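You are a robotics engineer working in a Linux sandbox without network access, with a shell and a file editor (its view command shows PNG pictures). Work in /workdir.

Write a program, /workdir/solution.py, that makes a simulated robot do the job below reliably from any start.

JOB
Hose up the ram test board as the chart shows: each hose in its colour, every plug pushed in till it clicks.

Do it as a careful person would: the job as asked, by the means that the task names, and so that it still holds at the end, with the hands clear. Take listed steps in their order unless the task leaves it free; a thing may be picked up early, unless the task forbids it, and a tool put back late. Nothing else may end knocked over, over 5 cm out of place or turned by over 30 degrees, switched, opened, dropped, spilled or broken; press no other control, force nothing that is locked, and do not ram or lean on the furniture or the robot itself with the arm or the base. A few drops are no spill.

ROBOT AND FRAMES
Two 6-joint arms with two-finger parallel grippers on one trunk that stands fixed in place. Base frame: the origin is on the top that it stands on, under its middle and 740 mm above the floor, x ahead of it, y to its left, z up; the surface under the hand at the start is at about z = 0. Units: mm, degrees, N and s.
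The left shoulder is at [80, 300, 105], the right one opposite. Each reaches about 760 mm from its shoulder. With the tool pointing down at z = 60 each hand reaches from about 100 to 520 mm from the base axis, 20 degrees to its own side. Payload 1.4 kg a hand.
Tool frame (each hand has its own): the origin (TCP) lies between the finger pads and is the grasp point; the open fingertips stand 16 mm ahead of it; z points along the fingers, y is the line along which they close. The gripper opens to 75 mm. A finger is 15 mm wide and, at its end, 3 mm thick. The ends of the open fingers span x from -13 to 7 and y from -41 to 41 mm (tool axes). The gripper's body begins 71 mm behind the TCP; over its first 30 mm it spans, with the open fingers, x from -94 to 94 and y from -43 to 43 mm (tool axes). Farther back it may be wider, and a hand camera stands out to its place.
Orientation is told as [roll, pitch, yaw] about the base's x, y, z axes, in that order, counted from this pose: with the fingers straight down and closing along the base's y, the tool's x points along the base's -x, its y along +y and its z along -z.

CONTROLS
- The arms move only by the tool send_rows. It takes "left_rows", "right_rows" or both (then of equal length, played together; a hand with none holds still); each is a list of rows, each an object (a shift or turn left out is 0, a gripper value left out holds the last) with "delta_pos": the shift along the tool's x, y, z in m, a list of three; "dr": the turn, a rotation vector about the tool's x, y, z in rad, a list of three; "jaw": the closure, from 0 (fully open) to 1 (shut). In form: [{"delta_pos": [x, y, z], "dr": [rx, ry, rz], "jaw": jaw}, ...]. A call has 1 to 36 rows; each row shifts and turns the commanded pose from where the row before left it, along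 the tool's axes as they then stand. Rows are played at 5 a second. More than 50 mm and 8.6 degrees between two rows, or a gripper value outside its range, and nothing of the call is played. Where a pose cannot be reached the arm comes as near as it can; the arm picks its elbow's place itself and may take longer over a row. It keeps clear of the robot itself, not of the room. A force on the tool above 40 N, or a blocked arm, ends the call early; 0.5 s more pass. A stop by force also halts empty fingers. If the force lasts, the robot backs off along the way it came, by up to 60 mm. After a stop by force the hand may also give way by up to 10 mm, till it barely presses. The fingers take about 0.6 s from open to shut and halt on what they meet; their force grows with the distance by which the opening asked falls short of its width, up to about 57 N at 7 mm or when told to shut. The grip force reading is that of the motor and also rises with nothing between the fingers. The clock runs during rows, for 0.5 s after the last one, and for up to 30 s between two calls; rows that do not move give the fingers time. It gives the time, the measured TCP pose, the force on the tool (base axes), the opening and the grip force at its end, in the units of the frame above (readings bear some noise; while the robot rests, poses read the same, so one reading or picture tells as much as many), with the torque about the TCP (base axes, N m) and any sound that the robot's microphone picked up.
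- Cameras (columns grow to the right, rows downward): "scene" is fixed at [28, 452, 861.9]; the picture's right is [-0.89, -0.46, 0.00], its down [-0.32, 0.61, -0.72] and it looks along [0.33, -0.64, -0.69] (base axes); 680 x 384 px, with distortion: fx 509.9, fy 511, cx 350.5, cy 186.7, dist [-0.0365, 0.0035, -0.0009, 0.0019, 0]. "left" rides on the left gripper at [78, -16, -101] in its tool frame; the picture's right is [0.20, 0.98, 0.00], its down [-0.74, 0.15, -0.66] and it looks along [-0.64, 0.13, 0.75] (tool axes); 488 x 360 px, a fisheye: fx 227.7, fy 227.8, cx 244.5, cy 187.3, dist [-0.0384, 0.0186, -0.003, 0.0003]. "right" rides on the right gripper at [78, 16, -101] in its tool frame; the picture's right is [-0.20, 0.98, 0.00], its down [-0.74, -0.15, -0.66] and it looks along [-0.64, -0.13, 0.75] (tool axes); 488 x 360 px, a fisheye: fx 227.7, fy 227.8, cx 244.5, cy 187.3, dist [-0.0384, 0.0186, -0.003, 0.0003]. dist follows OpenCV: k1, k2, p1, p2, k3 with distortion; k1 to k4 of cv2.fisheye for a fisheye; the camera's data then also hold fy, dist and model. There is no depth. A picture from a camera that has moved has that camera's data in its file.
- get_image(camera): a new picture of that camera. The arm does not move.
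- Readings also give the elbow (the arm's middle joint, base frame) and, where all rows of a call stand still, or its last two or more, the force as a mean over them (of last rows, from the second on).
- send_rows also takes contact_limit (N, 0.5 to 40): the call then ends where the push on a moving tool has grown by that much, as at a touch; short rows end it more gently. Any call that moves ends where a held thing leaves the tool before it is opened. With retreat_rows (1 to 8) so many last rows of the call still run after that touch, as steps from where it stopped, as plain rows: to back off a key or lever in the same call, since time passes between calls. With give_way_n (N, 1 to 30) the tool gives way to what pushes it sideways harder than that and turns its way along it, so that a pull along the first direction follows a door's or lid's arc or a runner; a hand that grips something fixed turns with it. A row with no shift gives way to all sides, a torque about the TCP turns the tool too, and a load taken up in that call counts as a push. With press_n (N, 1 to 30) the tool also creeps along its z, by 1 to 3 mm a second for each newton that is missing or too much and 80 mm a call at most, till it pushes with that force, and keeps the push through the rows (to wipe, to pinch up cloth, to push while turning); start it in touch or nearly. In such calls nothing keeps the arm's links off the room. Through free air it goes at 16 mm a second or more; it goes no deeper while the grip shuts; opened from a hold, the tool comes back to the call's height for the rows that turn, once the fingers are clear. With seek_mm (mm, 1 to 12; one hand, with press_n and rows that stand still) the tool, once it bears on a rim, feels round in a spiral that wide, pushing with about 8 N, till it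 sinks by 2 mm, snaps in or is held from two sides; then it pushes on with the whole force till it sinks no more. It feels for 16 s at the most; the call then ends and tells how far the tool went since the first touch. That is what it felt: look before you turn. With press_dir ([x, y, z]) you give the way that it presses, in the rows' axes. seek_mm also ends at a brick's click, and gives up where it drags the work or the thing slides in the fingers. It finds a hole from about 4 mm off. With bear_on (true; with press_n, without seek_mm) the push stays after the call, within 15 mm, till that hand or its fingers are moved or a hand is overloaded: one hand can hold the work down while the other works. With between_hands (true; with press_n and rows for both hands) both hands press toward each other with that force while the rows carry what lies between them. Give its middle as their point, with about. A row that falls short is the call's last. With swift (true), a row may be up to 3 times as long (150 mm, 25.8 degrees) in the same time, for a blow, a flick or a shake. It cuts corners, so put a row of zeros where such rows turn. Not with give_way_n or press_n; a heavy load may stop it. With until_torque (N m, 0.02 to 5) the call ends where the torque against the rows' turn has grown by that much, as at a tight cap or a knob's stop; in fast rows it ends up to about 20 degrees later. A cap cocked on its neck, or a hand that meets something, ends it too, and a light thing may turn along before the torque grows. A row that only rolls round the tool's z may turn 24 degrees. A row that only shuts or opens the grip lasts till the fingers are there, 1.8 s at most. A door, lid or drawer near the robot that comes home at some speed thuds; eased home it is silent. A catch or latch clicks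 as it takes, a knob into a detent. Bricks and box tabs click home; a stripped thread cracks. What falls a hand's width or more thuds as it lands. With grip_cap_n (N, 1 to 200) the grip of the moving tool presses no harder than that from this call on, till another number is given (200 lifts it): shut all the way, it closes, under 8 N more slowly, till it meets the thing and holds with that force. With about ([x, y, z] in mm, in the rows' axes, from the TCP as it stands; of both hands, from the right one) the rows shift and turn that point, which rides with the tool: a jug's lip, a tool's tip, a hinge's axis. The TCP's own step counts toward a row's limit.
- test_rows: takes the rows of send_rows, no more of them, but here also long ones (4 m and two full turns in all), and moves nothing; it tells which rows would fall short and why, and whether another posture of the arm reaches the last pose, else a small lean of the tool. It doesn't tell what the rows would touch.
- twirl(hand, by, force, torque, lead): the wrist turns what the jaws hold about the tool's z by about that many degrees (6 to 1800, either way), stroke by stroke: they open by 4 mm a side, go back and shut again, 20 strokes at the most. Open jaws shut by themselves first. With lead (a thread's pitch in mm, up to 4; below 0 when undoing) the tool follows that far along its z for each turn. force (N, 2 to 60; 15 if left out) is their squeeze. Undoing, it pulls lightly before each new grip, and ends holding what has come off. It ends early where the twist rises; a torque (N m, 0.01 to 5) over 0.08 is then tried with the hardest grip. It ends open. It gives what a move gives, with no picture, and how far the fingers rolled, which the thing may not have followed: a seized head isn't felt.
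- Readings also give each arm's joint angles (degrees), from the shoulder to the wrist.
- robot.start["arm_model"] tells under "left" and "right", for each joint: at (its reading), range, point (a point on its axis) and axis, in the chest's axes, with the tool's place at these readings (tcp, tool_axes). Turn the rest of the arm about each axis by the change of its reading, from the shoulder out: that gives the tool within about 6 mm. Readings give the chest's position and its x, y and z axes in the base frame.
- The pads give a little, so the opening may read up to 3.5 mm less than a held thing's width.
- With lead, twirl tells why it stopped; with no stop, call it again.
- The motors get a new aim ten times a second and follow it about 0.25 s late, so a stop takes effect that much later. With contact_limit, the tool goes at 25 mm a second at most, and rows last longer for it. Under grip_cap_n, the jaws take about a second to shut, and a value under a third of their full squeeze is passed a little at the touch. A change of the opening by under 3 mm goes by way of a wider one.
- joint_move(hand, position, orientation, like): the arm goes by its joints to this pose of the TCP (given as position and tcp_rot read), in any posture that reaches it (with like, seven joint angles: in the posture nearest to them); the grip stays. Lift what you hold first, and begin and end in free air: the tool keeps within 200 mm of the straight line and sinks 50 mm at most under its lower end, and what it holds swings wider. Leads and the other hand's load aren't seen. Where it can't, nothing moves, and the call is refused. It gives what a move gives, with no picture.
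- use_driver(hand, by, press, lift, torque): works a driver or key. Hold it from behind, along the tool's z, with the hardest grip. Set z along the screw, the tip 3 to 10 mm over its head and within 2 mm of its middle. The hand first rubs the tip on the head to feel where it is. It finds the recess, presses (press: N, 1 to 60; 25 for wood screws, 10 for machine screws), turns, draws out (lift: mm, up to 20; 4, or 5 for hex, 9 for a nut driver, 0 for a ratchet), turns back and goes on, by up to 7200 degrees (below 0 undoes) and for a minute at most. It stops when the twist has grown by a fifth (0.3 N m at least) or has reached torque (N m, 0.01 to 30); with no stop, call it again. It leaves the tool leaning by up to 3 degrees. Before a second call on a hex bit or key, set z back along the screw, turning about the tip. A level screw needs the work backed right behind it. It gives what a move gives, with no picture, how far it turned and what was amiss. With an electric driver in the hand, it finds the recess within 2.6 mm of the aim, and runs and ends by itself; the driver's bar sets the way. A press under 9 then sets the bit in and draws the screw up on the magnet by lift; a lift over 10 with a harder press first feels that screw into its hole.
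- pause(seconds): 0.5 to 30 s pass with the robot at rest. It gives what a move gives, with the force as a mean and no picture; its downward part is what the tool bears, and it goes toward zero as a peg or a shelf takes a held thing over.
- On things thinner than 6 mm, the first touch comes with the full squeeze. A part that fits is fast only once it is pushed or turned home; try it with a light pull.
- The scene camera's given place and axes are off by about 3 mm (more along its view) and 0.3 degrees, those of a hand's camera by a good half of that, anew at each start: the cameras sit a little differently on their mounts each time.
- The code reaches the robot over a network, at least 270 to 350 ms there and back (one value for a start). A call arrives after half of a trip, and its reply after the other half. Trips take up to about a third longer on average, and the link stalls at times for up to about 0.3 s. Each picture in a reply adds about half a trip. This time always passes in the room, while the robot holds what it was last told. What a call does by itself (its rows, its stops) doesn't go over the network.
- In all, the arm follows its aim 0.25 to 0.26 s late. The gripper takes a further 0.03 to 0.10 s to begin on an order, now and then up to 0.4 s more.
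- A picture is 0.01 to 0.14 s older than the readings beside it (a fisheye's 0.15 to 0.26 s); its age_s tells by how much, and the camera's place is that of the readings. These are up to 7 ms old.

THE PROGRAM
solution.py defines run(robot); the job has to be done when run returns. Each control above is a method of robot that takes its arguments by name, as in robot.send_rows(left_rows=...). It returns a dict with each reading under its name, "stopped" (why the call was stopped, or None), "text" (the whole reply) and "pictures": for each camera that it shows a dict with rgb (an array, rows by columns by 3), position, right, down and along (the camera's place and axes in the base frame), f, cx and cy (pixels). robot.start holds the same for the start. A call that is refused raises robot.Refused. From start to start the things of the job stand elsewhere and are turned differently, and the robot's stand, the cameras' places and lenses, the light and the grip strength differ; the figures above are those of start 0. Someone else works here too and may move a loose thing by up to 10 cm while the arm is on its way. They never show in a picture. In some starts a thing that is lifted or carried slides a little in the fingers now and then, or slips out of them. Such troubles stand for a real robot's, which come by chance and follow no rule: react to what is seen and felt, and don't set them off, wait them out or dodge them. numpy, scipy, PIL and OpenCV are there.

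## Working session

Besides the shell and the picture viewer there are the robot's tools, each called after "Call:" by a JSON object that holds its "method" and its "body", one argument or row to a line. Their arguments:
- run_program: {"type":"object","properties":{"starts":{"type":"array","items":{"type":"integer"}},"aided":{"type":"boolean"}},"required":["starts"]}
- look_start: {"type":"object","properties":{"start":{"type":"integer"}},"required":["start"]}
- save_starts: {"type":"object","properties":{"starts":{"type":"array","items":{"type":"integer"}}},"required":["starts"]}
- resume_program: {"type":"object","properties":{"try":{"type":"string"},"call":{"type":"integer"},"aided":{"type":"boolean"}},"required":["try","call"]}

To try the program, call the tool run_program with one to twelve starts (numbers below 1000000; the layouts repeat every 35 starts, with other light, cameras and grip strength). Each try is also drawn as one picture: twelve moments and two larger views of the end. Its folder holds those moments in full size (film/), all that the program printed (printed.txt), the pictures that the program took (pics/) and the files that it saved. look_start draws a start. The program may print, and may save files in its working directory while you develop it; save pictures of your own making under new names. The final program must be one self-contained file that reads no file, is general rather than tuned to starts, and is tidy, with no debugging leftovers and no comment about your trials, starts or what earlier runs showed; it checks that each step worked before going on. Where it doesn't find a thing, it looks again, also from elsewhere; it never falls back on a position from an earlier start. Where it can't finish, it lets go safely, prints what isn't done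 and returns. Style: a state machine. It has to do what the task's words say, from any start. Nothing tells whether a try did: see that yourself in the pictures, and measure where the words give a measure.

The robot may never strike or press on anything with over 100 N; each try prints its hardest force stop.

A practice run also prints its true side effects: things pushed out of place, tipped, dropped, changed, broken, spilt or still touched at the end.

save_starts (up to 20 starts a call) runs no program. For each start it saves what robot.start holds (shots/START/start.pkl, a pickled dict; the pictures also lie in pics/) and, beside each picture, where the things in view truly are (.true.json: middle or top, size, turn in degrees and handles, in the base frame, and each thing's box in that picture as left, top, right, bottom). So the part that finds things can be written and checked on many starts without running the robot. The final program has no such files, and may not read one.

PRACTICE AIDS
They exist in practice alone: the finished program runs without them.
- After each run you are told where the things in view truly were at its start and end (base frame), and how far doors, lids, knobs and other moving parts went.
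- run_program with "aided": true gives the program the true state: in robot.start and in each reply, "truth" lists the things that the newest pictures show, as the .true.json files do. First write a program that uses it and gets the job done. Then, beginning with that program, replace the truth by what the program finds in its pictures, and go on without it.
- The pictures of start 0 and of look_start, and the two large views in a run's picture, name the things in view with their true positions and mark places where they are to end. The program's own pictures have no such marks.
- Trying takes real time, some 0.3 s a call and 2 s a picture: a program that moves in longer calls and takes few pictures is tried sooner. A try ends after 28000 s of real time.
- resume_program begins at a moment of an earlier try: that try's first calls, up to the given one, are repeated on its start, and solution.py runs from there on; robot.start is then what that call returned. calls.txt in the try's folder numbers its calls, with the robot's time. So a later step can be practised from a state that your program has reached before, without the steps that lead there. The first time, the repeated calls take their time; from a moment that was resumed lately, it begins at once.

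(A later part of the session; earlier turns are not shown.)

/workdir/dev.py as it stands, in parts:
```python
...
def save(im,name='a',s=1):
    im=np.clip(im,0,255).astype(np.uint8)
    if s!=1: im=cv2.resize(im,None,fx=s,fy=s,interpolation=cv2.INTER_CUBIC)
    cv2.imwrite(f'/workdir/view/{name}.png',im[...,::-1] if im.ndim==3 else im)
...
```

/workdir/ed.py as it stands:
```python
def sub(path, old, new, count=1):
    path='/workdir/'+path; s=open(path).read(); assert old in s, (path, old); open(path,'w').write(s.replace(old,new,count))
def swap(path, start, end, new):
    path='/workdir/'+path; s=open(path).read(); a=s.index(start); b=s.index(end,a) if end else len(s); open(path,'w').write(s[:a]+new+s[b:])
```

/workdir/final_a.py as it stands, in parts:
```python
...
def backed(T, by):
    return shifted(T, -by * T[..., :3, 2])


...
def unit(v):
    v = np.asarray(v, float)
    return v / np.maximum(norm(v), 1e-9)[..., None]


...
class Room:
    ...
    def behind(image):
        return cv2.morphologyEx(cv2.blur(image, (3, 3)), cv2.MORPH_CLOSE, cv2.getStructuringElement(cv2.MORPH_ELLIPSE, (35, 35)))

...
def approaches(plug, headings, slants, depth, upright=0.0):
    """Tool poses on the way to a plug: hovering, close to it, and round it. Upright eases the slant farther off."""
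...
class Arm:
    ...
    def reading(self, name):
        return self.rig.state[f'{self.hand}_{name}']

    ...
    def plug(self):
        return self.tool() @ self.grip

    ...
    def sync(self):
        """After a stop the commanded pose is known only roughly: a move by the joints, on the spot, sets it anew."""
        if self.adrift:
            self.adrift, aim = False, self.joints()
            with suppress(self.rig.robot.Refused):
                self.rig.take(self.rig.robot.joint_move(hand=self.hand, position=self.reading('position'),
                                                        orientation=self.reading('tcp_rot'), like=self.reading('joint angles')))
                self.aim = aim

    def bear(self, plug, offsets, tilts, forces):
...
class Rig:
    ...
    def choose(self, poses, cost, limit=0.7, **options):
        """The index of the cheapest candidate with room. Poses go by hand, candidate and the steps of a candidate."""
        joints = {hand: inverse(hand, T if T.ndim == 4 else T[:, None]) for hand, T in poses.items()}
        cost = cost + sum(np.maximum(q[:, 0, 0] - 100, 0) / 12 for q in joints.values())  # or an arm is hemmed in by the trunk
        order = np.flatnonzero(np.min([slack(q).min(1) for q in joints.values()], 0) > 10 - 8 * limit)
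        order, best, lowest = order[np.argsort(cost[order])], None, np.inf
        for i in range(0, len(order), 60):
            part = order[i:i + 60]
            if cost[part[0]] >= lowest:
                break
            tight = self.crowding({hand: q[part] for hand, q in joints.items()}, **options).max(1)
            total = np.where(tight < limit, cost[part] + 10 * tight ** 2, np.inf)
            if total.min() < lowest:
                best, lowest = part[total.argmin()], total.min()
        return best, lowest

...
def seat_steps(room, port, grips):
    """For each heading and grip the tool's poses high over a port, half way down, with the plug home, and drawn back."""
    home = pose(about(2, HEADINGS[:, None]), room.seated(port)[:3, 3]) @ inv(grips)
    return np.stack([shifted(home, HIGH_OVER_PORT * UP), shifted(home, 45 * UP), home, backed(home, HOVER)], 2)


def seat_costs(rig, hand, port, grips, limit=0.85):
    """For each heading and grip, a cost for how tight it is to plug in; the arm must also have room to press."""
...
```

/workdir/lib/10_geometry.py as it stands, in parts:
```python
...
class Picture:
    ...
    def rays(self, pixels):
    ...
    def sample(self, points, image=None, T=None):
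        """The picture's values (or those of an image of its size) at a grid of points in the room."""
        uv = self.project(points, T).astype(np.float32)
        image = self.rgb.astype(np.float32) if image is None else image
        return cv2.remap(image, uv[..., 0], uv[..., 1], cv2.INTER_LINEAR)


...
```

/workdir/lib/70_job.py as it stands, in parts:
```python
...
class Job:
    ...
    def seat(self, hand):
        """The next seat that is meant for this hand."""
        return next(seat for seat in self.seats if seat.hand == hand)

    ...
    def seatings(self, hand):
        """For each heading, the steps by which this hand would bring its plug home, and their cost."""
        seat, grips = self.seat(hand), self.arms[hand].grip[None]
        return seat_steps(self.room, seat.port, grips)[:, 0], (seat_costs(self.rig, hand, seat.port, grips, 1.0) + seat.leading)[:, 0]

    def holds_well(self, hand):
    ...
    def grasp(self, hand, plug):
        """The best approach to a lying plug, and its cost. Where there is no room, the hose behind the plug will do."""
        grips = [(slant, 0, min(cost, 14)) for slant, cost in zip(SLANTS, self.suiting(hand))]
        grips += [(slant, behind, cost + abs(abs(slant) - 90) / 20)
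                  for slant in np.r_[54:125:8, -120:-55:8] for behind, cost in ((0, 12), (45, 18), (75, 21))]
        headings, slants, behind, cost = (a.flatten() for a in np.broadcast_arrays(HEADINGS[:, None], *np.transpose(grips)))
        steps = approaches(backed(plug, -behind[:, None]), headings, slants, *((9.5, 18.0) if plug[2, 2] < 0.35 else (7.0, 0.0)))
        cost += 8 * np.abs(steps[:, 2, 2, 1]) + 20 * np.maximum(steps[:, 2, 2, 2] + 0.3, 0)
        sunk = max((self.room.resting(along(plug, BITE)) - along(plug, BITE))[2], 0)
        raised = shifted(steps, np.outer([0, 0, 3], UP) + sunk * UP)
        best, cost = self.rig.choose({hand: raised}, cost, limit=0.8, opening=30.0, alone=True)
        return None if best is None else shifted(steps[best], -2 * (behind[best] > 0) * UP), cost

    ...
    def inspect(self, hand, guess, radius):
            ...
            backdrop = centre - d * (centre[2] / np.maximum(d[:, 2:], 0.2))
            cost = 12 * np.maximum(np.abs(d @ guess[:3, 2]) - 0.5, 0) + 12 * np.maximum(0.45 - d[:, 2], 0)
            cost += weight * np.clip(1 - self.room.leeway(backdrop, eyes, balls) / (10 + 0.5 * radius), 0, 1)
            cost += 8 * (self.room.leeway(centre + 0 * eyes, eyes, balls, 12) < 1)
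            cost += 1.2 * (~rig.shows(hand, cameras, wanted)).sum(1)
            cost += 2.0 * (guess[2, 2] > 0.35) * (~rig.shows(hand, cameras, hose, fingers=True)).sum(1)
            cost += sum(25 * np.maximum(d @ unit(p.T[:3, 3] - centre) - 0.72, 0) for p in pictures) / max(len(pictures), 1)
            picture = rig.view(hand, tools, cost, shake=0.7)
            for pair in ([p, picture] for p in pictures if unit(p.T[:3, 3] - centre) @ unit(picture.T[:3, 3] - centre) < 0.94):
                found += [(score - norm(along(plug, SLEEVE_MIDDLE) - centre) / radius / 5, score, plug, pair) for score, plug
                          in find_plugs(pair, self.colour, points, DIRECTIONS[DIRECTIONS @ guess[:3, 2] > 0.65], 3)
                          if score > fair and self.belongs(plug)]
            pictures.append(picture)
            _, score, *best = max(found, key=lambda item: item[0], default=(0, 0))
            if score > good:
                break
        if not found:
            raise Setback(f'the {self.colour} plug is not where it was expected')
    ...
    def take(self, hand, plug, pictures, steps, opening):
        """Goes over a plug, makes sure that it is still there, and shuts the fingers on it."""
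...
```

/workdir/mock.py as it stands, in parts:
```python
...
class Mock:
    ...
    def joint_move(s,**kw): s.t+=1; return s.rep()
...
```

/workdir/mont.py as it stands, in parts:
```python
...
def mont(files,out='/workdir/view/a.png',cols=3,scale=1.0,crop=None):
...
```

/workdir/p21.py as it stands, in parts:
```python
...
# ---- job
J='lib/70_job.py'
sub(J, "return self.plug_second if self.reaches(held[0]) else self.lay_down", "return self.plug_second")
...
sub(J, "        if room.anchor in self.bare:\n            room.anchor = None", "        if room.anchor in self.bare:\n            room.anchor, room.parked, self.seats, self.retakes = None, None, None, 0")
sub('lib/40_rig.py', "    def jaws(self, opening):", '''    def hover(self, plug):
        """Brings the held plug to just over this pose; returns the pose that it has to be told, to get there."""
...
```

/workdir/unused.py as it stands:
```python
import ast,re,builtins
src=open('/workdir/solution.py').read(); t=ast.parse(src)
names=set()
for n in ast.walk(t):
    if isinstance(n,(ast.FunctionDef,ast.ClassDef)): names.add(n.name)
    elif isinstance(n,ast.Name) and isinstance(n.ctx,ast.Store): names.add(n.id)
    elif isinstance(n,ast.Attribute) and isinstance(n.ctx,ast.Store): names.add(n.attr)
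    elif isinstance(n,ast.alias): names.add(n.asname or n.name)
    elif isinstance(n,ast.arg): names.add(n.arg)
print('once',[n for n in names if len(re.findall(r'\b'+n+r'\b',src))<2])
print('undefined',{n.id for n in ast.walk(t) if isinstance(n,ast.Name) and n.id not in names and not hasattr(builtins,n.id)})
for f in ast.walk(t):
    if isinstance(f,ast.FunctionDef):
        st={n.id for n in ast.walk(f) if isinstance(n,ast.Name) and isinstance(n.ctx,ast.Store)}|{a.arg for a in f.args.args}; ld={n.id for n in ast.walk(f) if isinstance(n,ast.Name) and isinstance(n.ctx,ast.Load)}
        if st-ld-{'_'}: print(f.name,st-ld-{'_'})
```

```bash
cd /workdir; cat > /tmp/e.py <<'EOF'
from ed import *
swap('lib/40_rig.py', "                self.rig.take(self.rig.robot.joint_move(", "                self.aim = aim", """                self.rig.take(self.rig.robot.joint_move(
                    hand=self.hand, position=self.reading('position'), orientation=self.reading('tcp_rot'),
                    like=self.reading('joint angles')))
""")
sub('lib/40_rig.py', "  # or an arm is hemmed in by the trunk", "  # or the trunk hems an arm in")
sub('lib/70_job.py', """        return seat_steps(self.room, seat.port, grips)[:, 0], (seat_costs(self.rig, hand, seat.port, grips, 1.0) + seat.leading)[:, 0]
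""", """        costs = seat_costs(self.rig, hand, seat.port, grips, 1.0) + seat.leading
        return seat_steps(self.room, seat.port, grips)[:, 0], costs[:, 0]
""")
sub('lib/70_job.py', """        steps = approaches(backed(plug, -behind[:, None]), headings, slants, *((9.5, 18.0) if plug[2, 2] < 0.35 else (7.0, 0.0)))
""", """        depth, upright = (9.5, 18.0) if plug[2, 2] < 0.35 else (7.0, 0.0)
        steps = approaches(backed(plug, -behind[:, None]), headings, slants, depth, upright)
""")
sub('lib/70_job.py', """            for pair in ([p, picture] for p in pictures if unit(p.T[:3, 3] - centre) @ unit(picture.T[:3, 3] - centre) < 0.94):
""", """            side = unit(picture.T[:3, 3] - centre)
            for pair in ([p, picture] for p in pictures if unit(p.T[:3, 3] - centre) @ side < 0.94):
""")
EOF
PYTHONPATH=. python3 /tmp/e.py; ./mk.sh em && ./mk_all.sh 0 3; cat lib/*.py > solution.py; python3 unused.py; cp solution.py final_a.py
```

```text
0:  pH12RT2pH12pH12pH12pH12CF [295 978] END left 0 real 86 cpu 84
3:  pH12pHLGH12pH12pH12pH12CF [314 1031] END left 0 real 114 cpu 114
once ['rays']
undefined {'trouble'}
roadmap {'self'}
stands {'self'}
enters {'self'}
```

```bash
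cd /workdir; grep -n "rays\|on_level" exp/00_dev.py mock*.py dev.py q34.py | head; PYTHONPATH=. python3 -c "
from ed import *
swap('lib/10_geometry.py', '    def rays(', '    def sample(', '')"; cat lib/*.py > solution.py; python3 unused.py; python3 -c "import solution"; cp solution.py final_a.py; sed -n 205,240p solution.py
```

```text
once []
undefined {'trouble'}
roadmap {'self'}
stands {'self'}
enters {'self'}
        T = self.T if T is None else T
        d, k = (np.asarray(points, float) - T[:3, 3]) @ T[:3, :3], self.k
        x, y, z = d[..., 0], d[..., 1], d[..., 2]
        if self.fisheye:
            r = np.maximum(np.hypot(x, y), 1e-9)
            angle = np.arctan2(r, z)
            a2 = angle * angle
            g = angle * (1 + a2 * (k[0] + a2 * (k[1] + a2 * (k[2] + a2 * k[3])))) / r
            u, v = x * g, y * g
        else:
            z = np.maximum(z, 1e-3)
            a, b = x / z, y / z
            r2 = a * a + b * b
            g = 1 + r2 * (k[0] + r2 * (k[1] + r2 * k[4]))
            u = a * g + 2 * k[2] * a * b + k[3] * (r2 + 2 * a * a)
            v = b * g + k[2] * (r2 + 2 * b * b) + 2 * k[3] * a * b
        return np.stack([u, v], -1) * self.f + self.centre

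    def sample(self, points, image=None, T=None):
        """The picture's values (or those of an image of its size) at a grid of points in the room."""
        uv = self.project(points, T).astype(np.float32)
        image = self.rgb.astype(np.float32) if image is None else image
        return cv2.remap(image, uv[..., 0], uv[..., 1], cv2.INTER_LINEAR)


def level_grid(centre, half_x, half_y, step):
    x, y = np.meshgrid(np.arange(-half_x, half_x + 1e-6, step), np.arange(-half_y, half_y + 1e-6, step), indexing='ij')
    return np.stack([x, y, np.zeros_like(x)], -1) + centre


# ---------------------------------------------------------------- the board, and the arms' true poses

PORTS = {'NOSE1': (55, 107, 41), 'TAIL1': (55, 27, 41), 'TAIL2': (55, -27, 41), 'NOSE2': (55, -107, 41),
         'OUT': (-55, 145, 43), 'P': (-55, 55, 43), 'A1': (-55, 13, 43), 'B1': (-55, -29, 43), 'A2': (-55, -71, 43),
         'B2': (-55, -113, 43)}
PORT_POINTS = np.array(list(PORTS.values()), float)
```

Call:
{"method": "run_program", "body": {
  "starts": [300,301,303,304,305,306,307,308,309,310,311,312],
  "aided": false
}}

```text
start 300: the program ran to its end; ended at 1267 s after 317 calls; force stops 0; side effects: none; picture: runs/023_start300/film.png
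truly, at the start (base frame, mm): black air hose middle [442.0, 258.0, 5.0]; black hose plug middle [278.0, 235.0, 7.0], turned -83.0 degrees; black hose plug middle [607.0, 274.0, 7.0], turned -84.0 degrees; blue air hose middle [330.0, 344.0, 5.0]; blue hose plug middle [165.0, 351.0, 8.0], turned -92.0 degrees; blue hose plug middle [496.0, 337.0, 8.0], turned -92.0 degrees; orange air hose middle [307.0, -171.0, 5.0]; orange hose plug middle [144.0, -143.0, 8.0], turned -100.0 degrees; orange hose plug middle [471.0, -200.0, 8.0], turned -100.0 degrees; blue air hose middle [421.0, -216.0, 5.0]; blue hose plug middle [258.0, -189.0, 8.0], turned -99.0 degrees; blue hose plug middle [585.0, -243.0, 8.0], turned -99.0 degrees; orange air hose middle [386.0, -352.0, 5.0]; orange hose plug middle [221.0, -364.0, 8.0], turned -86.0 degrees; orange hose plug middle [552.0, -340.0, 8.0], turned -86.0 degrees; hose chart middle [623.0, 28.0, 133.0], turned -88.0 degrees
truly, at the end (base frame, mm): black air hose middle [347.0, 129.0, 141.0]; black hose plug middle [330.0, 175.0, 55.0], turned -126.0 degrees; black hose plug middle [331.0, 84.0, 56.0], turned 136.0 degrees; blue air hose middle [394.0, 38.0, 137.0]; blue hose plug middle [330.0, 43.0, 55.0], turned -155.0 degrees; blue hose plug middle [440.0, 57.0, 55.0], turned 28.0 degrees; orange air hose middle [388.0, 64.0, 135.0]; orange hose plug middle [329.0, 1.0, 56.0], turned -89.0 degrees; orange hose plug middle [440.0, 137.0, 55.0], turned 5.0 degrees; blue air hose middle [393.0, -21.0, 141.0]; blue hose plug middle [330.0, -41.0, 56.0], turned -68.0 degrees; blue hose plug middle [440.0, 3.0, 55.0], turned -139.0 degrees; orange air hose middle [389.0, -72.0, 141.0]; orange hose plug middle [440.0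, -78.0, 56.0], turned -2.0 degrees; orange hose plug middle [329.0, -83.0, 56.0], turned 100.0 degrees

start 301: the program ran to its end; ended at 1241 s after 315 calls; force stops 0; side effects: none; picture: runs/023_start301/film.png
truly, at the start (base frame, mm): black air hose middle [440.0, 201.0, 5.0]; black hose plug middle [288.0, 137.0, 7.0], turned -66.0 degrees; black hose plug middle [601.0, 236.0, 7.0], turned -84.0 degrees; blue air hose middle [288.0, 173.0, 7.0]; blue hose plug middle [123.0, 172.0, 7.0], turned -85.0 degrees; blue hose plug middle [454.0, 162.0, 8.0], turned -96.0 degrees; orange air hose middle [298.0, -337.0, 9.0]; orange hose plug middle [139.0, -385.0, 7.0], turned -160.0 degrees; orange hose plug middle [459.0, -297.0, 8.0], turned 10.0 degrees; blue air hose middle [383.0, -310.0, 4.0]; blue hose plug middle [220.0, -279.0, 8.0], turned -102.0 degrees; blue hose plug middle [547.0, -335.0, 8.0], turned -97.0 degrees; orange air hose middle [316.0, -343.0, 6.0]; orange hose plug middle [160.0, -288.0, 7.0], turned -108.0 degrees; orange hose plug middle [466.0, -414.0, 7.0], turned -118.0 degrees; new gas diffuser middle [405.0, 555.0, 14.0], turned 90.0 degrees
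truly, at the end (base frame, mm): black air hose middle [339.0, 29.0, 143.0]; black hose plug middle [330.0, 76.0, 56.0], turned -147.0 degrees; black hose plug middle [330.0, -16.0, 55.0], turned 109.0 degrees; blue air hose middle [391.0, -133.0, 139.0]; blue hose plug middle [441.0, -96.0, 56.0], turned 166.0 degrees; blue hose plug middle [330.0, -141.0, 55.0], turned 81.0 degrees; orange air hose middle [393.0, -35.0, 135.0]; orange hose plug middle [330.0, -99.0, 55.0], turned -96.0 degrees; orange hose plug middle [440.0, 36.0, 56.0], turned 91.0 degrees; blue air hose middle [379.0, -48.0, 141.0]; blue hose plug middle [330.0, -58.0, 56.0], turned -92.0 degrees; blue hose plug middle [440.0, -43.0, 55.0], turned 75.0 degrees; orange air hose middle [390.0, -171.0, 141.0]; orange hose plug middle [330.0, -183.0, 55.0], turned 42.0 degrees; orange hose plug middle [440.0, -177.0, 55.0], turned 175.0 degrees; new contact tip middle [315.0, 555.0, 26.0], turned 90.0 degrees

start 303: the program ran to its end; ended at 1482 s after 359 calls; force stops 0; side effects: none; picture: runs/023_start303/film.png
truly, at the start (base frame, mm): black air hose middle [303.0, 217.0, 5.0]; black hose plug middle [144.0, 170.0, 7.0], turned -75.0 degrees; black hose plug middle [464.0, 258.0, 7.0], turned -75.0 degrees; blue air hose middle [365.0, 340.0, 5.0]; blue hose plug middle [200.0, 328.0, 8.0], turned -86.0 degrees; blue hose plug middle [531.0, 352.0, 8.0], turned -86.0 degrees; orange air hose middle [406.0, -213.0, 5.0]; orange hose plug middle [242.0, -195.0, 8.0], turned -96.0 degrees; orange hose plug middle [571.0, -231.0, 8.0], turned -96.0 degrees; blue air hose middle [361.0, -252.0, 5.0]; blue hose plug middle [526.0, -267.0, 8.0], turned -95.0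 degrees; orange air hose middle [441.0, -355.0, 5.0]; orange hose plug middle [281.0, -398.0, 8.0], turned -75.0 degrees; orange hose plug middle [601.0, -313.0, 8.0], turned -75.0 degrees; hose chart middle [629.0, 35.0, 133.0], turned -90.0 degrees; new gas diffuser middle [405.0, 655.0, 14.0], turned 90.0 degrees
truly, at the end (base frame, mm): black air hose middle [341.0, 130.0, 142.0]; black hose plug middle [330.0, 176.0, 56.0], turned -136.0 degrees; black hose plug middle [330.0, 84.0, 56.0], turned 92.0 degrees; blue air hose middle [387.0, 54.0, 137.0]; blue hose plug middle [330.0, 43.0, 55.0], turned 82.0 degrees; blue hose plug middle [440.0, 57.0, 55.0], turned 14.0 degrees; orange air hose middle [386.0, -65.0, 140.0]; orange hose plug middle [440.0, -77.0, 56.0], turned -7.0 degrees; orange hose plug middle [330.0, -83.0, 55.0], turned -174.0 degrees; blue air hose middle [388.0, -26.0, 141.0]; blue hose plug middle [329.0, -41.0, 56.0], turned -70.0 degrees; blue hose plug middle [440.0, 3.0, 55.0], turned -67.0 degrees; orange air hose middle [391.0, 67.0, 136.0]; orange hose plug middle [330.0, 1.0, 55.0], turned -90.0 degrees; orange hose plug middle [440.0, 137.0, 55.0], turned 66.0 degrees; new contact tip middle [315.0, 655.0, 26.0], turned 90.0 degrees

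start 304: the program ran to its end; ended at 1363 s after 335 calls; force stops 0; side effects: none; picture: runs/023_start304/film.png
truly, at the start (base frame, mm): black air hose middle [361.0, 155.0, 5.0]; black hose plug middle [197.0, 130.0, 7.0], turned -82.0 degrees; black hose plug middle [526.0, 175.0, 7.0], turned -83.0 degrees; blue air hose middle [275.0, 218.0, 5.0]; blue hose plug middle [112.0, 185.0, 8.0], turned -79.0 degrees; blue hose plug middle [437.0, 250.0, 8.0], turned -79.0 degrees; orange air hose middle [341.0, -271.0, 5.0]; orange hose plug middle [179.0, -239.0, 8.0], turned -101.0 degrees; orange hose plug middle [504.0, -303.0, 8.0], turned -101.0 degrees; blue air hose middle [425.0, -366.0, 5.0]; blue hose plug middle [259.0, -368.0, 8.0], turned -89.0 degrees; blue hose plug middle [590.0, -364.0, 8.0], turned -89.0 degrees; orange air hose middle [447.0, -462.0, 5.0]; orange hose plug middle [282.0, -451.0, 8.0], turned -94.0 degrees; orange hose plug middle [612.0, -474.0, 8.0], turned -94.0 degrees; new gas diffuser middle [405.0, 555.0, 14.0], turned 90.0 degrees
truly, at the end (base frame, mm): black air hose middle [341.0, 27.0, 142.0]; black hose plug middle [330.0, 75.0, 55.0], turned -135.0 degrees; black hose plug middle [330.0, -15.0, 55.0], turned 44.0 degrees; blue air hose middle [391.0, -54.0, 141.0]; blue hose plug middle [329.0, -57.0, 56.0], turned -166.0 degrees; blue hose plug middle [440.0, -43.0, 55.0], turned 13.0 degrees; orange air hose middle [382.0, -34.0, 136.0]; orange hose plug middle [330.0, -99.0, 55.0], turned -91.0 degrees; orange hose plug middle [440.0, 36.0, 56.0], turned 68.0 degrees; blue air hose middle [393.0, -130.0, 139.0]; blue hose plug middle [330.0, -142.0, 56.0], turned -117.0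 degrees; blue hose plug middle [440.0, -97.0, 55.0], turned 118.0 degrees; orange air hose middle [379.0, -171.0, 141.0]; orange hose plug middle [441.0, -177.0, 56.0], turned -10.0 degrees; orange hose plug middle [330.0, -183.0, 55.0], turned 167.0 degrees; torch leaflet middle [629.0, 695.0, 133.0], turned -90.0 degrees
pick: a move was cut short
pick: a move was cut short

start 305: the program ran to its end; ended at 1874 s after 450 calls; force stops 0; side effects: none; picture: runs/023_start305/film.png
truly, at the start (base frame, mm): black air hose middle [344.0, 146.0, 5.0]; black hose plug middle [178.0, 141.0, 7.0], turned -93.0 degrees; black hose plug middle [508.0, 165.0, 7.0], turned -79.0 degrees; blue air hose middle [413.0, 118.0, 4.0]; blue hose plug middle [249.0, 96.0, 8.0], turned -82.0 degrees; orange air hose middle [397.0, -393.0, 5.0]; orange hose plug middle [231.0, -398.0, 7.0], turned -90.0 degrees; orange hose plug middle [562.0, -379.0, 7.0], turned -86.0 degrees; blue air hose middle [307.0, -387.0, 8.0]; blue hose plug middle [142.0, -367.0, 7.0], turned -92.0 degrees; blue hose plug middle [468.0, -425.0, 8.0], turned -107.0 degrees; orange air hose middle [283.0, -511.0, 5.0]; orange hose plug middle [120.0, -481.0, 8.0], turned -101.0 degrees; orange hose plug middle [446.0, -542.0, 8.0], turned -101.0 degrees; new gas diffuser middle [355.0, 505.0, 14.0], turned 90.0 degrees; new contact tip middle [265.0, 505.0, 26.0], turned 90.0 degrees
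truly, at the end (base frame, mm): black air hose middle [281.0, -24.0, 142.0]; black hose plug middle [281.0, -65.0, 56.0], turned -134.0 degrees; black hose plug middle [280.0, 25.0, 56.0], turned -85.0 degrees; blue air hose middle [335.0, -181.0, 140.0]; blue hose plug middle [390.0, -147.0, 55.0], turned 180.0 degrees; blue hose plug middle [280.0, -191.0, 55.0], turned 72.0 degrees; orange air hose middle [338.0, -219.0, 142.0]; orange hose plug middle [390.0, -227.0, 56.0], turned -56.0 degrees; orange hose plug middle [280.0, -232.0, 56.0], turned -126.0 degrees; blue air hose middle [317.0, -90.0, 134.0]; blue hose plug middle [391.0, -93.0, 55.0], turned -27.0 degrees; blue hose plug middle [279.0, -107.0, 56.0], turned -134.0 degrees; orange air hose middle [344.0, -78.0, 133.0]; orange hose plug middle [280.0, -149.0, 55.0], turned -101.0 degrees; orange hose plug middle [390.0, -13.0, 55.0], turned 85.0 degrees; torch leaflet middle [579.0, 645.0, 133.0], turned -90.0 degrees
hand_over: the blue plug is not where it was expected
plug_first: the plug does not go into TAIL1

start 306: the program ran to its end; ended at 2334 s after 562 calls; force stops 0; side effects: diffuser new tipped; picture: runs/023_start306/film.png
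truly, at the start (base frame, mm): black air hose middle [354.0, 102.0, 5.0]; black hose plug middle [189.0, 81.0, 7.0], turned -84.0 degrees; black hose plug middle [519.0, 117.0, 7.0], turned -84.0 degrees; blue air hose middle [338.0, 168.0, 5.0]; blue hose plug middle [178.0, 124.0, 8.0], turned -74.0 degrees; orange air hose middle [321.0, -418.0, 5.0]; orange hose plug middle [156.0, -424.0, 8.0], turned -88.0 degrees; orange hose plug middle [487.0, -413.0, 8.0], turned -88.0 degrees; blue air hose middle [357.0, -484.0, 5.0]; blue hose plug middle [192.0, -464.0, 8.0], turned -97.0 degrees; blue hose plug middle [521.0, -505.0, 8.0], turned -97.0 degrees; orange air hose middle [171.0, -545.0, 5.0]; orange hose plug middle [5.0, -536.0, 8.0], turned -93.0 degrees; orange hose plug middle [336.0, -554.0, 8.0], turned -93.0 degrees; new gas diffuser middle [305.0, 455.0, 14.0], turned 90.0 degrees; new contact tip middle [215.0, 455.0, 26.0], turned 90.0 degrees
truly, at the end (base frame, mm): black air hose middle [244.0, -77.0, 141.0]; black hose plug middle [231.0, -25.0, 56.0], turned -179.0 degrees; black hose plug middle [230.0, -115.0, 55.0], turned 59.0 degrees; blue air hose middle [282.0, -162.0, 136.0]; blue hose plug middle [229.0, -156.0, 56.0], turned 150.0 degrees; blue hose plug middle [341.0, -143.0, 56.0], turned -44.0 degrees; orange air hose middle [282.0, -231.0, 96.0]; orange hose plug middle [341.0, -277.0, 58.0], turned -32.0 degrees; orange hose plug middle [230.0, -282.0, 56.0], turned 132.0 degrees; blue air hose middle [290.0, -223.0, 141.0]; blue hose plug middle [340.0, -198.0, 56.0], turned -79.0 degrees; blue hose plug middle [229.0, -241.0, 56.0], turned 137.0 degrees; orange air hose middle [296.0, -144.0, 133.0]; orange hose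 plug middle [340.0, -64.0, 56.0], turned -120.0 degrees; orange hose plug middle [231.0, -199.0, 56.0], turned -177.0 degrees; new contact tip middle [215.0, 455.0, 26.0], turned 90.0 degrees
plug_second: the plug does not go into A2
unplug: the plug cannot be reached
hand_over: the plug has slipped from the right hand
hand_over: the fingers did not shut on the plug alone
hand_over: the blue plug has moved
hand_over: the blue plug has moved
hand_over: the blue plug has moved
hand_over: the blue plug has moved
hand_over: the blue plug has moved
hand_over: the fingers did not shut on the plug alone
hand_over: the fingers did not shut on the plug alone

start 307: the program ran to its end; ended at 1566 s after 381 calls; force stops 0; side effects: none; picture: runs/023_start307/film.png
truly, at the start (base frame, mm): black air hose middle [333.0, 265.0, 6.0]; black hose plug middle [170.0, 294.0, 7.0], turned 82.0 degrees; black hose plug middle [495.0, 231.0, 7.0], turned 77.0 degrees; blue air hose middle [284.0, 315.0, 4.0]; blue hose plug middle [119.0, 302.0, 8.0], turned -83.0 degrees; blue hose plug middle [450.0, 321.0, 8.0], turned -88.0 degrees; orange air hose middle [356.0, -191.0, 5.0]; orange hose plug middle [193.0, -165.0, 8.0], turned -99.0 degrees; blue air hose middle [464.0, -244.0, 5.0]; blue hose plug middle [298.0, -245.0, 8.0], turned -89.0 degrees; blue hose plug middle [629.0, -243.0, 8.0], turned -90.0 degrees; orange air hose middle [367.0, -363.0, 5.0]; orange hose plug middle [205.0, -330.0, 8.0], turned -102.0 degrees; orange hose plug middle [530.0, -396.0, 8.0], turned -102.0 degrees; hose chart middle [627.0, 28.0, 133.0], turned -89.0 degrees; new gas diffuser middle [405.0, 655.0, 14.0], turned 90.0 degrees
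truly, at the end (base frame, mm): black air hose middle [331.0, 121.0, 141.0]; black hose plug middle [331.0, 175.0, 56.0], turned 11.0 degrees; black hose plug middle [330.0, 85.0, 55.0], turned -84.0 degrees; blue air hose middle [386.0, 28.0, 135.0]; blue hose plug middle [330.0, 44.0, 56.0], turned 156.0 degrees; blue hose plug middle [441.0, 57.0, 55.0], turned -6.0 degrees; orange air hose middle [382.0, -68.0, 141.0]; orange hose plug middle [440.0, -78.0, 55.0], turned -1.0 degrees; orange hose plug middle [329.0, -83.0, 56.0], turned 135.0 degrees; blue air hose middle [386.0, -21.0, 142.0]; blue hose plug middle [330.0, -42.0, 56.0], turned -76.0 degrees; blue hose plug middle [440.0, 4.0, 56.0], turned 14.0 degrees; orange air hose middle [381.0, 71.0, 134.0]; orange hose plug middle [329.0, 1.0, 56.0], turned -96.0 degrees; orange hose plug middle [440.0, 137.0, 55.0], turned 81.0 degrees; new contact tip middle [315.0, 655.0, 26.0], turned 90.0 degrees
hand_over: the black plug has moved

start 308: the program ran to its end; ended at 1920 s after 461 calls; force stops 0; side effects: none; picture: runs/023_start308/film.png
truly, at the start (base frame, mm): black air hose middle [175.0, 81.0, 5.0]; black hose plug middle [10.0, 96.0, 7.0], turned -96.0 degrees; black hose plug middle [339.0, 61.0, 7.0], turned -97.0 degrees; blue air hose middle [355.0, 106.0, 5.0]; blue hose plug middle [190.0, 110.0, 8.0], turned -91.0 degrees; blue hose plug middle [521.0, 101.0, 8.0], turned -92.0 degrees; orange air hose middle [157.0, -430.0, 5.0]; orange hose plug middle [-4.0, -469.0, 8.0], turned -77.0 degrees; orange hose plug middle [318.0, -392.0, 8.0], turned -77.0 degrees; blue air hose middle [119.0, -408.0, 8.0]; blue hose plug middle [-38.0, -354.0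, 7.0], turned -110.0 degrees; blue hose plug middle [274.0, -466.0, 8.0], turned -112.0 degrees; orange air hose middle [245.0, -514.0, 5.0]; orange hose plug middle [83.0, -549.0, 8.0], turned -78.0 degrees; orange hose plug middle [407.0, -481.0, 8.0], turned -78.0 degrees; hose chart middle [473.0, -176.0, 133.0], turned -90.0 degrees
truly, at the end (base frame, mm): black air hose middle [182.0, -77.0, 143.0]; black hose plug middle [180.0, -25.0, 56.0], turned -80.0 degrees; black hose plug middle [180.0, -115.0, 55.0], turned 81.0 degrees; blue air hose middle [233.0, -230.0, 140.0]; blue hose plug middle [290.0, -196.0, 56.0], turned -164.0 degrees; blue hose plug middle [180.0, -241.0, 55.0], turned 65.0 degrees; orange air hose middle [238.0, -146.0, 130.0]; orange hose plug middle [290.0, -64.0, 56.0], turned 150.0 degrees; orange hose plug middle [180.0, -199.0, 55.0], turned -128.0 degrees; blue air hose middle [251.0, -171.0, 134.0]; blue hose plug middle [180.0, -157.0, 55.0], turned -20.0 degrees; blue hose plug middle [290.0, -144.0, 56.0], turned 124.0 degrees; orange air hose middle [232.0, -279.0, 143.0]; orange hose plug middle [290.0, -278.0, 56.0], turned -39.0 degrees; orange hose plug middle [180.0, -283.0, 55.0], turned 119.0 degrees; torch leaflet middle [479.0, 595.0, 133.0], turned -90.0 degrees
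hand_over: the orange plug has moved
plug_second: the plug has slipped from the right hand

start 309: the program ran to its end; ended at 2068 s after 515 calls; force stops 0; side effects: none; picture: runs/023_start309/film.png
truly, at the start (base frame, mm): black air hose middle [135.0, 249.0, 5.0]; black hose plug middle [-26.0, 288.0, 7.0], turned -105.0 degrees; black hose plug middle [295.0, 204.0, 8.0], turned -108.0 degrees; blue air hose middle [282.0, 221.0, 5.0]; blue hose plug middle [119.0, 190.0, 8.0], turned -79.0 degrees; blue hose plug middle [445.0, 252.0, 8.0], turned -79.0 degrees; orange air hose middle [149.0, -211.0, 5.0]; orange hose plug middle [-10.0, -166.0, 8.0], turned -106.0 degrees; orange hose plug middle [309.0, -256.0, 8.0], turned -106.0 degrees; blue air hose middle [308.0, -346.0, 5.0]; blue hose plug middle [153.0, -288.0, 8.0], turned -110.0 degrees; blue hose plug middle [463.0, -404.0, 8.0], turned -111.0 degrees; orange air hose middle [170.0, -369.0, 5.0]; orange hose plug middle [335.0, -362.0, 8.0], turned -88.0 degrees; hose chart middle [479.0, -15.0, 133.0], turned -90.0 degrees; new gas diffuser middle [255.0, 605.0, 14.0], turned 90.0 degrees
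truly, at the end (base frame, mm): black air hose middle [186.0, 82.0, 144.0]; black hose plug middle [180.0, 34.0, 56.0], turned -79.0 degrees; black hose plug middle [180.0, 125.0, 55.0], turned 19.0 degrees; blue air hose middle [236.0, -7.0, 141.0]; blue hose plug middle [290.0, 8.0, 56.0], turned 157.0 degrees; blue hose plug middle [180.0, -7.0, 55.0], turned -176.0 degrees; orange air hose middle [232.0, 20.0, 134.0]; orange hose plug middle [290.0, 86.0, 56.0], turned -65.0 degrees; orange hose plug middle [180.0, -49.0, 55.0], turned 31.0 degrees; blue air hose middle [236.0, -75.0, 142.0]; blue hose plug middle [180.0, -91.0, 55.0], turned -15.0 degrees; blue hose plug middle [290.0, -48.0, 56.0], turned 164.0 degrees; orange air hose middle [237.0, -128.0, 142.0]; orange hose plug middle [179.0, -133.0, 56.0], turned -60.0 degrees; orange hose plug middle [290.0, -128.0, 56.0], turned -180.0 degrees; new gas diffuser middle [255.0, 605.0, 14.0], turned 90.0 degrees
find_board: the board is not in sight
pick: a move was cut short
pick: a move was cut short
hand_over: the orange plug is not where it was expected

start 310: the program ran to its end; ended at 1507 s after 374 calls; force stops 0; side effects: none; picture: runs/023_start310/film.png
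truly, at the start (base frame, mm): black air hose middle [443.0, -26.0, 5.0]; black hose plug middle [278.0, -31.0, 7.0], turned -89.0 degrees; black hose plug middle [609.0, -26.0, 7.0], turned -90.0 degrees; blue air hose middle [372.0, 22.0, 5.0]; blue hose plug middle [207.0, 38.0, 8.0], turned -95.0 degrees; blue hose plug middle [537.0, 7.0, 8.0], turned -95.0 degrees; orange air hose middle [265.0, -483.0, 5.0]; orange hose plug middle [102.0, -452.0, 8.0], turned -101.0 degrees; orange hose plug middle [427.0, -515.0, 8.0], turned -101.0 degrees; blue air hose middle [276.0, -547.0, 5.0]; blue hose plug middle [110.0, -544.0, 8.0], turned -91.0 degrees; blue hose plug middle [442.0, -549.0, 8.0], turned -91.0 degrees; orange air hose middle [485.0, -501.0, 5.0]; orange hose plug middle [321.0, -481.0, 8.0], turned -97.0 degrees; new gas diffuser middle [405.0, 355.0, 14.0], turned 90.0 degrees; new contact tip middle [315.0, 355.0, 26.0], turned 90.0 degrees
truly, at the end (base frame, mm): black air hose middle [341.0, -167.0, 142.0]; black hose plug middle [330.0, -215.0, 55.0], turned -92.0 degrees; black hose plug middle [330.0, -125.0, 55.0], turned 61.0 degrees; blue air hose middle [412.0, -325.0, 84.0]; blue hose plug middle [329.0, -341.0, 56.0], turned -153.0 degrees; blue hose plug middle [441.0, -298.0, 56.0], turned -33.0 degrees; orange air hose middle [379.0, -374.0, 142.0]; orange hose plug middle [440.0, -377.0, 55.0], turned -35.0 degrees; orange hose plug middle [330.0, -383.0, 55.0], turned -178.0 degrees; blue air hose middle [391.0, -263.0, 139.0]; blue hose plug middle [330.0, -257.0, 56.0], turned -129.0 degrees; blue hose plug middle [440.0, -243.0, 55.0], turned 15.0 degrees; orange air hose middle [380.0, -232.0, 135.0]; orange hose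 plug middle [330.0, -299.0, 55.0], turned -154.0 degrees; orange hose plug middle [440.0, -164.0, 55.0], turned -119.0 degrees; new contact tip middle [315.0, 355.0, 26.0], turned 90.0 degrees

start 311: the program ran to its end; ended at 1181 s after 295 calls; force stops 0; side effects: none; picture: runs/023_start311/film.png
truly, at the start (base frame, mm): black air hose middle [301.0, 101.0, 5.0]; black hose plug middle [140.0, 63.0, 7.0], turned -78.0 degrees; black hose plug middle [464.0, 134.0, 7.0], turned -78.0 degrees; blue air hose middle [431.0, 192.0, 5.0]; blue hose plug middle [268.0, 219.0, 8.0], turned -99.0 degrees; blue hose plug middle [595.0, 165.0, 8.0], turned -99.0 degrees; orange air hose middle [500.0, -377.0, 4.0]; orange hose plug middle [335.0, -358.0, 8.0], turned -97.0 degrees; orange hose plug middle [664.0, -401.0, 8.0], turned -100.0 degrees; blue air hose middle [431.0, -448.0, 6.0]; blue hose plug middle [272.0, -401.0, 7.0], turned -106.0 degrees; blue hose plug middle [594.0, -482.0, 7.0], turned -100.0 degrees; orange air hose middle [434.0, -499.0, 4.0]; orange hose plug middle [269.0, -486.0, 8.0], turned -94.0 degrees; orange hose plug middle [599.0, -515.0, 8.0], turned -96.0 degrees; new gas diffuser middle [405.0, 505.0, 14.0], turned 90.0 degrees
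truly, at the end (base frame, mm): black air hose middle [337.0, -23.0, 143.0]; black hose plug middle [330.0, 26.0, 56.0], turned -148.0 degrees; black hose plug middle [330.0, -66.0, 56.0], turned 176.0 degrees; blue air hose middle [391.0, -120.0, 136.0]; blue hose plug middle [441.0, -93.0, 56.0], turned -164.0 degrees; blue hose plug middle [330.0, -107.0, 55.0], turned -28.0 degrees; orange air hose middle [384.0, -87.0, 134.0]; orange hose plug middle [329.0, -149.0, 55.0], turned -93.0 degrees; orange hose plug middle [440.0, -13.0, 55.0], turned -52.0 degrees; blue air hose middle [389.0, -177.0, 141.0]; blue hose plug middle [330.0, -192.0, 56.0], turned -149.0 degrees; blue hose plug middle [440.0, -147.0, 55.0], turned 72.0 degrees; orange air hose middle [372.0, -221.0, 139.0]; orange hose plug middle [440.0, -228.0, 56.0], turned -28.0 degrees; new contact tip middle [315.0, 505.0, 26.0], turned 90.0 degrees; wooden tip block middle [315.0, 505.0, 7.0], turned -90.0 degrees

start 312: the program ran to its end; ended at 1373 s after 342 calls; force stops 0; side effects: none; picture: runs/023_start312/film.png
truly, at the start (base frame, mm): black air hose middle [473.0, 180.0, 5.0]; black hose plug middle [307.0, 180.0, 7.0], turned -91.0 degrees; black hose plug middle [639.0, 174.0, 7.0], turned -92.0 degrees; blue air hose middle [408.0, 234.0, 5.0]; blue hose plug middle [246.0, 200.0, 8.0], turned -78.0 degrees; blue hose plug middle [570.0, 267.0, 8.0], turned -78.0 degrees; orange air hose middle [302.0, -275.0, 4.0]; orange hose plug middle [141.0, -234.0, 8.0], turned -104.0 degrees; orange hose plug middle [462.0, -317.0, 8.0], turned -105.0 degrees; blue air hose middle [480.0, -399.0, 5.0]; blue hose plug middle [320.0, -443.0, 8.0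], turned -75.0 degrees; blue hose plug middle [640.0, -355.0, 8.0], turned -75.0 degrees; orange air hose middle [324.0, -303.0, 9.0]; orange hose plug middle [166.0, -354.0, 7.0], turned -70.0 degrees; orange hose plug middle [485.0, -266.0, 8.0], turned -81.0 degrees; new gas diffuser middle [405.0, 555.0, 14.0], turned 90.0 degrees
truly, at the end (base frame, mm): black air hose middle [329.0, 26.0, 143.0]; black hose plug middle [331.0, 76.0, 56.0], turned -152.0 degrees; black hose plug middle [330.0, -15.0, 55.0], turned 17.0 degrees; blue air hose middle [387.0, -125.0, 141.0]; blue hose plug middle [441.0, -97.0, 56.0], turned -165.0 degrees; blue hose plug middle [330.0, -141.0, 55.0], turned 6.0 degrees; orange air hose middle [389.0, -163.0, 139.0]; orange hose plug middle [440.0, -178.0, 55.0], turned -15.0 degrees; orange hose plug middle [330.0, -183.0, 55.0], turned 86.0 degrees; blue air hose middle [390.0, -51.0, 142.0]; blue hose plug middle [330.0, -57.0, 55.0], turned -90.0 degrees; blue hose plug middle [440.0, -43.0, 55.0], turned -22.0 degrees; orange air hose middle [382.0, -33.0, 135.0]; orange hose plug middle [440.0, 36.0, 56.0], turned -11.0 degrees; orange hose plug middle [330.0, -99.0, 55.0], turned -20.0 degrees; new gas diffuser middle [405.0, 555.0, 14.0], turned 90.0 degrees
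hand_over: the black plug is not where it was expected
```

```bash
cd /workdir; cmp solution.py final_a.py && echo same; ls runs/023_start306 runs/023_start306/film; cat runs/023_start306/printed.txt; ls runs/023_start311/pics | tail -4
```

```text
same
runs/023_start306:
calls.txt
film
film.png
pics
printed.txt
solution.py

runs/023_start306/film:
00_0s.png
01_53s.png
02_114s.png
03_193s.png
04_312s.png
05_506s.png
06_798s.png
07_1000s.png
08_1243s.png
09_1547s.png
10_1910s.png
11_2334s.png
plug_second: the plug does not go into A2
unplug: the plug cannot be reached
hand_over: the plug has slipped from the right hand
hand_over: the fingers did not shut on the plug alone
hand_over: the blue plug has moved
hand_over: the blue plug has moved
hand_over: the blue plug has moved
hand_over: the blue plug has moved
hand_over: the blue plug has moved
hand_over: the fingers did not shut on the plug alone
hand_over: the fingers did not shut on the plug alone
345_right.json
345_right.png
347_right.json
347_right.png
```

View /workdir/runs/023_start306/film.png

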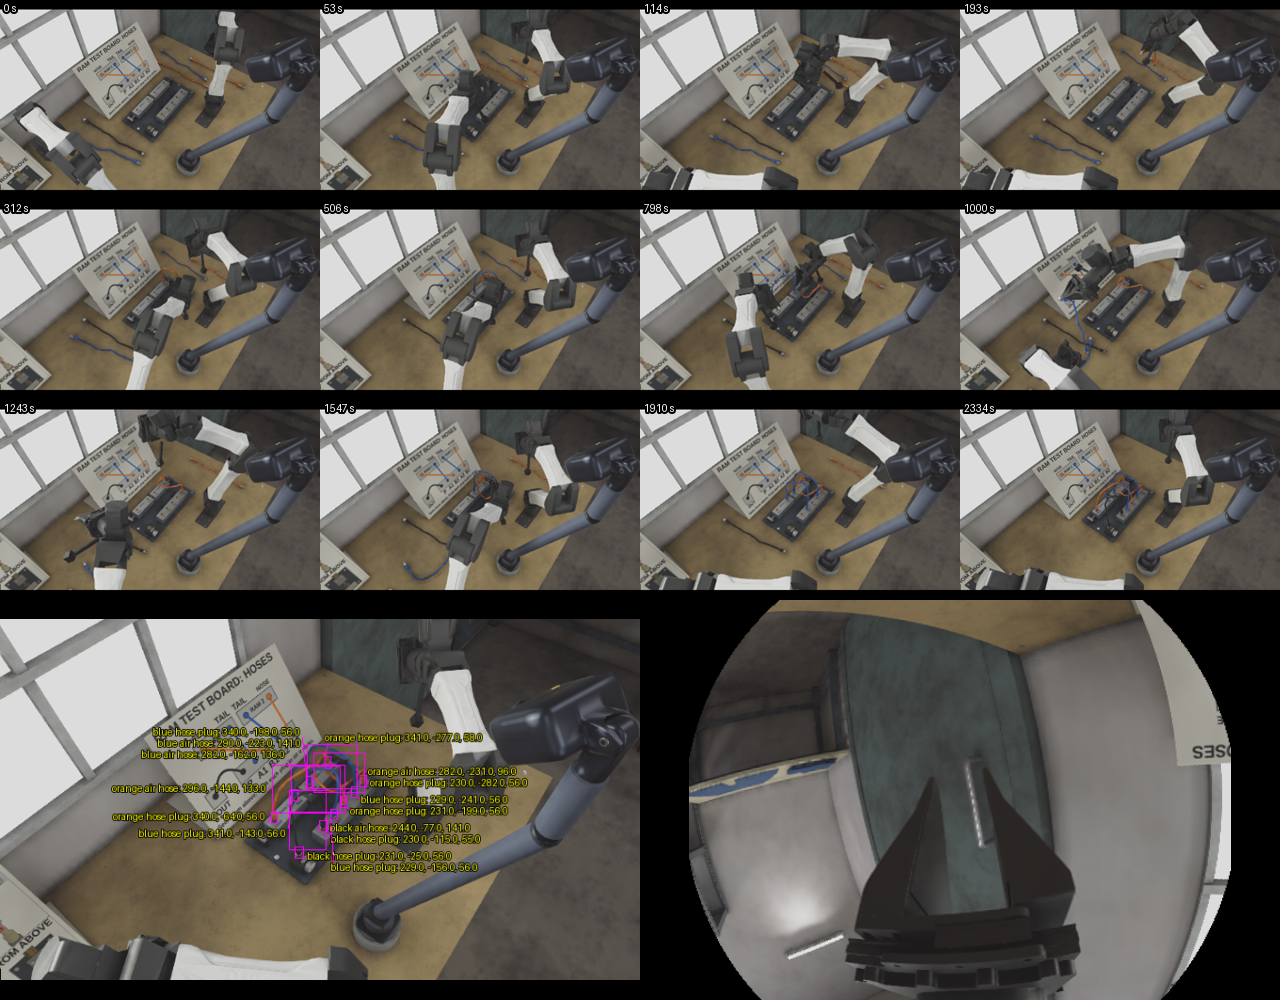

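```bash
cd /workdir; awk '$2>440 && $2<1400 {printf "%s:%s:%s ", $1,int($2),substr($4,1,1)}' runs/023_start306/calls.txt | fold -w 220; echo; ls runs/023_start306/pics | grep png | awk -F_ '$1>130 && $1<420' | tr '\n' ' '; cat mont.py | head -30; cat runs/023_start306/pics/$(ls runs/023_start306/pics | grep json | sed -n 60p)
```

```text
114:440:s 115:444:s 116:448:s 117:448:g 118:452:s 119:460:s 120:465:s 121:466:s 122:468:s 123:476:s 124:481:s 125:486:s 126:489:s 127:490:g 128:494:s 129:497:s 130:505:s 131:510:s 132:518:s 133:520:s 134:523:s 135:526:s 
136:530:s 137:538:s 138:543:s 139:551:s 140:552:s 141:556:s 142:559:s 143:562:s 144:570:s 145:575:s 146:583:s 147:585:s 148:588:s 149:592:s 150:600:s 151:608:s 152:613:s 153:621:s 154:622:s 155:626:s 156:629:s 157:633:s 
158:641:s 159:649:s 160:654:s 161:662:s 162:664:s 163:669:s 164:671:s 165:676:s 166:678:s 167:681:s 168:685:s 169:688:s 170:696:s 171:704:s 172:709:s 173:717:s 174:719:s 175:721:s 176:731:s 177:740:s 178:740:g 179:750:s 
180:750:g 181:757:s 182:763:s 183:771:s 184:772:g 185:781:s 186:783:s 187:783:g 188:792:s 189:793:g 190:797:s 191:800:s 192:803:s 193:808:s 194:809:s 195:813:s 196:826:s 197:834:s 198:836:s 199:837:s 200:847:s 201:849:j 
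202:850:s 203:852:j 204:860:s 205:860:g 206:866:s 207:866:g 208:872:s 209:872:g 210:877:s 211:880:s 212:883:s 213:887:s 214:889:s 215:891:s 216:898:s 217:909:s 218:914:s 219:921:p 220:927:s 221:927:g 222:933:s 223:934:g 
224:941:s 225:942:g 226:946:s 227:950:s 228:951:s 229:953:s 230:955:s 231:962:s 232:967:s 233:974:p 234:984:s 235:984:g 236:993:s 237:994:g 238:999:s 239:1000:g 240:1006:s 241:1010:s 242:1018:p 243:1025:s 244:1025:g 245:
1032:s 246:1032:g 247:1037:s 248:1037:g 249:1041:s 250:1044:s 251:1048:s 252:1050:s 253:1057:s 254:1062:s 255:1064:s 256:1066:s 257:1076:s 258:1081:s 259:1089:p 260:1096:s 261:1096:g 262:1102:s 263:1102:g 264:1111:s 265:
1116:s 266:1123:p 267:1131:s 268:1131:g 269:1138:s 270:1138:g 271:1146:s 272:1149:s 273:1149:g 274:1159:s 275:1163:s 276:1171:p 277:1179:s 278:1180:g 279:1184:s 280:1185:g 281:1194:s 282:1198:s 283:1206:p 284:1213:s 285:
1213:g 286:1218:s 287:1219:g 288:1232:s 289:1232:g 290:1242:s 291:1245:s 292:1250:s 293:1258:p 294:1264:s 295:1264:g 296:1269:s 297:1269:g 298:1276:s 299:1280:s 300:1288:p 301:1296:s 302:1297:g 303:1303:s 304:1303:g 305:
1311:s 306:1311:g 307:1323:s 308:1328:s 309:1336:p 310:1344:s 311:1345:g 312:1350:s 313:1350:g 314:1358:s 315:1363:s 316:1371:p 317:1379:s 318:1379:g 319:1385:s 320:1385:g 321:1394:s 322:1395:g 
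135_right.png 137_right.png 139_right.png 142_right.png 155_right.png 166_left.png 224_right.png 226_right.png 231_right.png 234_right.png 236_right.png 254_right.png 256_right.png 258_right.png 271_left.png 273_left.png 275_left.png 286_left.png 288_left.png 291_left.png 296_left.png 298_left.png 300_left.png 314_right.png 316_right.png 322_right.png 324_right.png 327_right.png 333_right.png 335_right.png 340_right.png 342_right.png 344_right.png 351_right.png 353_right.png 358_right.png 360_right.png 363_right.png 368_right.png 370_right.png 375_right.png 378_right.png 380_right.png 385_right.png 387_right.png 389_right.png 400_right.png 412_left.png import sys,glob
from PIL import Image, ImageDraw
def mont(files,out='/workdir/view/a.png',cols=3,scale=1.0,crop=None):
    ims=[Image.open(f).convert('RGB') for f in files]
    if crop: ims=[i.crop(crop) for i in ims]
    ims=[i.resize((int(i.width*scale),int(i.height*scale)),Image.LANCZOS) for i in ims]
    w=max(i.width for i in ims);h=max(i.height for i in ims)
    if any('scene' not in f for f in files) and not crop:
        w=int(488*scale); ims=[i if i.width<=w else i.resize((w,int(i.height*w/i.width)),Image.LANCZOS) for i in ims]; h=max(i.height for i in ims)
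    W=Image.new('RGB',(w*cols,h*((len(ims)+cols-1)//cols)))
    for k,(i,f) in enumerate(zip(ims,files)):
        ImageDraw.Draw(i).text((3,3),f.split('/')[-1],fill=(255,255,0)); W.paste(i,((k%cols)*w,(k//cols)*h))
    W.save(out)
if __name__=='__main__':
    sel=[]
    for spec in sys.argv[1].split('+'):
        run,start,nums=spec.split(':')
        fs=sorted(glob.glob(f'/workdir/runs/{int(run):03d}_start{start}/pics/*.png'),key=lambda f:int(f.split('/')[-1].split('_')[0]))
        for a in nums.split(','):
            lo,hi=(a.split('-')+[a])[:2]
            sel+=[f for f in fs if int(lo)<=int(f.split('/')[-1].split('_')[0])<=int(hi)]
    mont(sel,'/workdir/view/a.png',int(sys.argv[2]) if len(sys.argv)>2 else 3,float(sys.argv[3]) if len(sys.argv)>3 else 1,tuple(map(int,sys.argv[4].split(','))) if len(sys.argv)>4 else None)
{"position": [369.9, -78.8, 208.4], "right": [-0.685, -0.707, -0.1758], "down": [-0.2024, -0.0472, 0.9782], "along": [-0.6999, 0.7056, -0.1108], "f": 227.7, "cx": 244.5, "cy": 187.3, "fy": 227.8, "dist": [-0.0384, 0.0186, -0.003, 0.0003], "model": "fisheye", "age_s": 0.197}
```

```bash
cd /workdir; python3 - <<'EOF'
from mont import mont
d='/workdir/runs/023_start306/'
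mont([d+f'pics/{n}.png' for n in '296_left 298_left 300_left 314_right 316_right 322_right 324_right 327_right 335_right 344_right 353_right 363_right'.split()],cols=4,scale=0.8)
from PIL import Image
ims=[Image.open(d+'film/'+n) for n in ('06_798s.png','07_1000s.png','08_1243s.png','11_2334s.png')]
print(ims[0].size); w,h=ims[0].size; W=Image.new('RGB',(2*w,2*h))
for i,m in enumerate(ims): W.paste(m,((i%2)*w,(i//2)*h))
W.save('/workdir/view/b.png')
EOF
```

```text
(640, 400)
```

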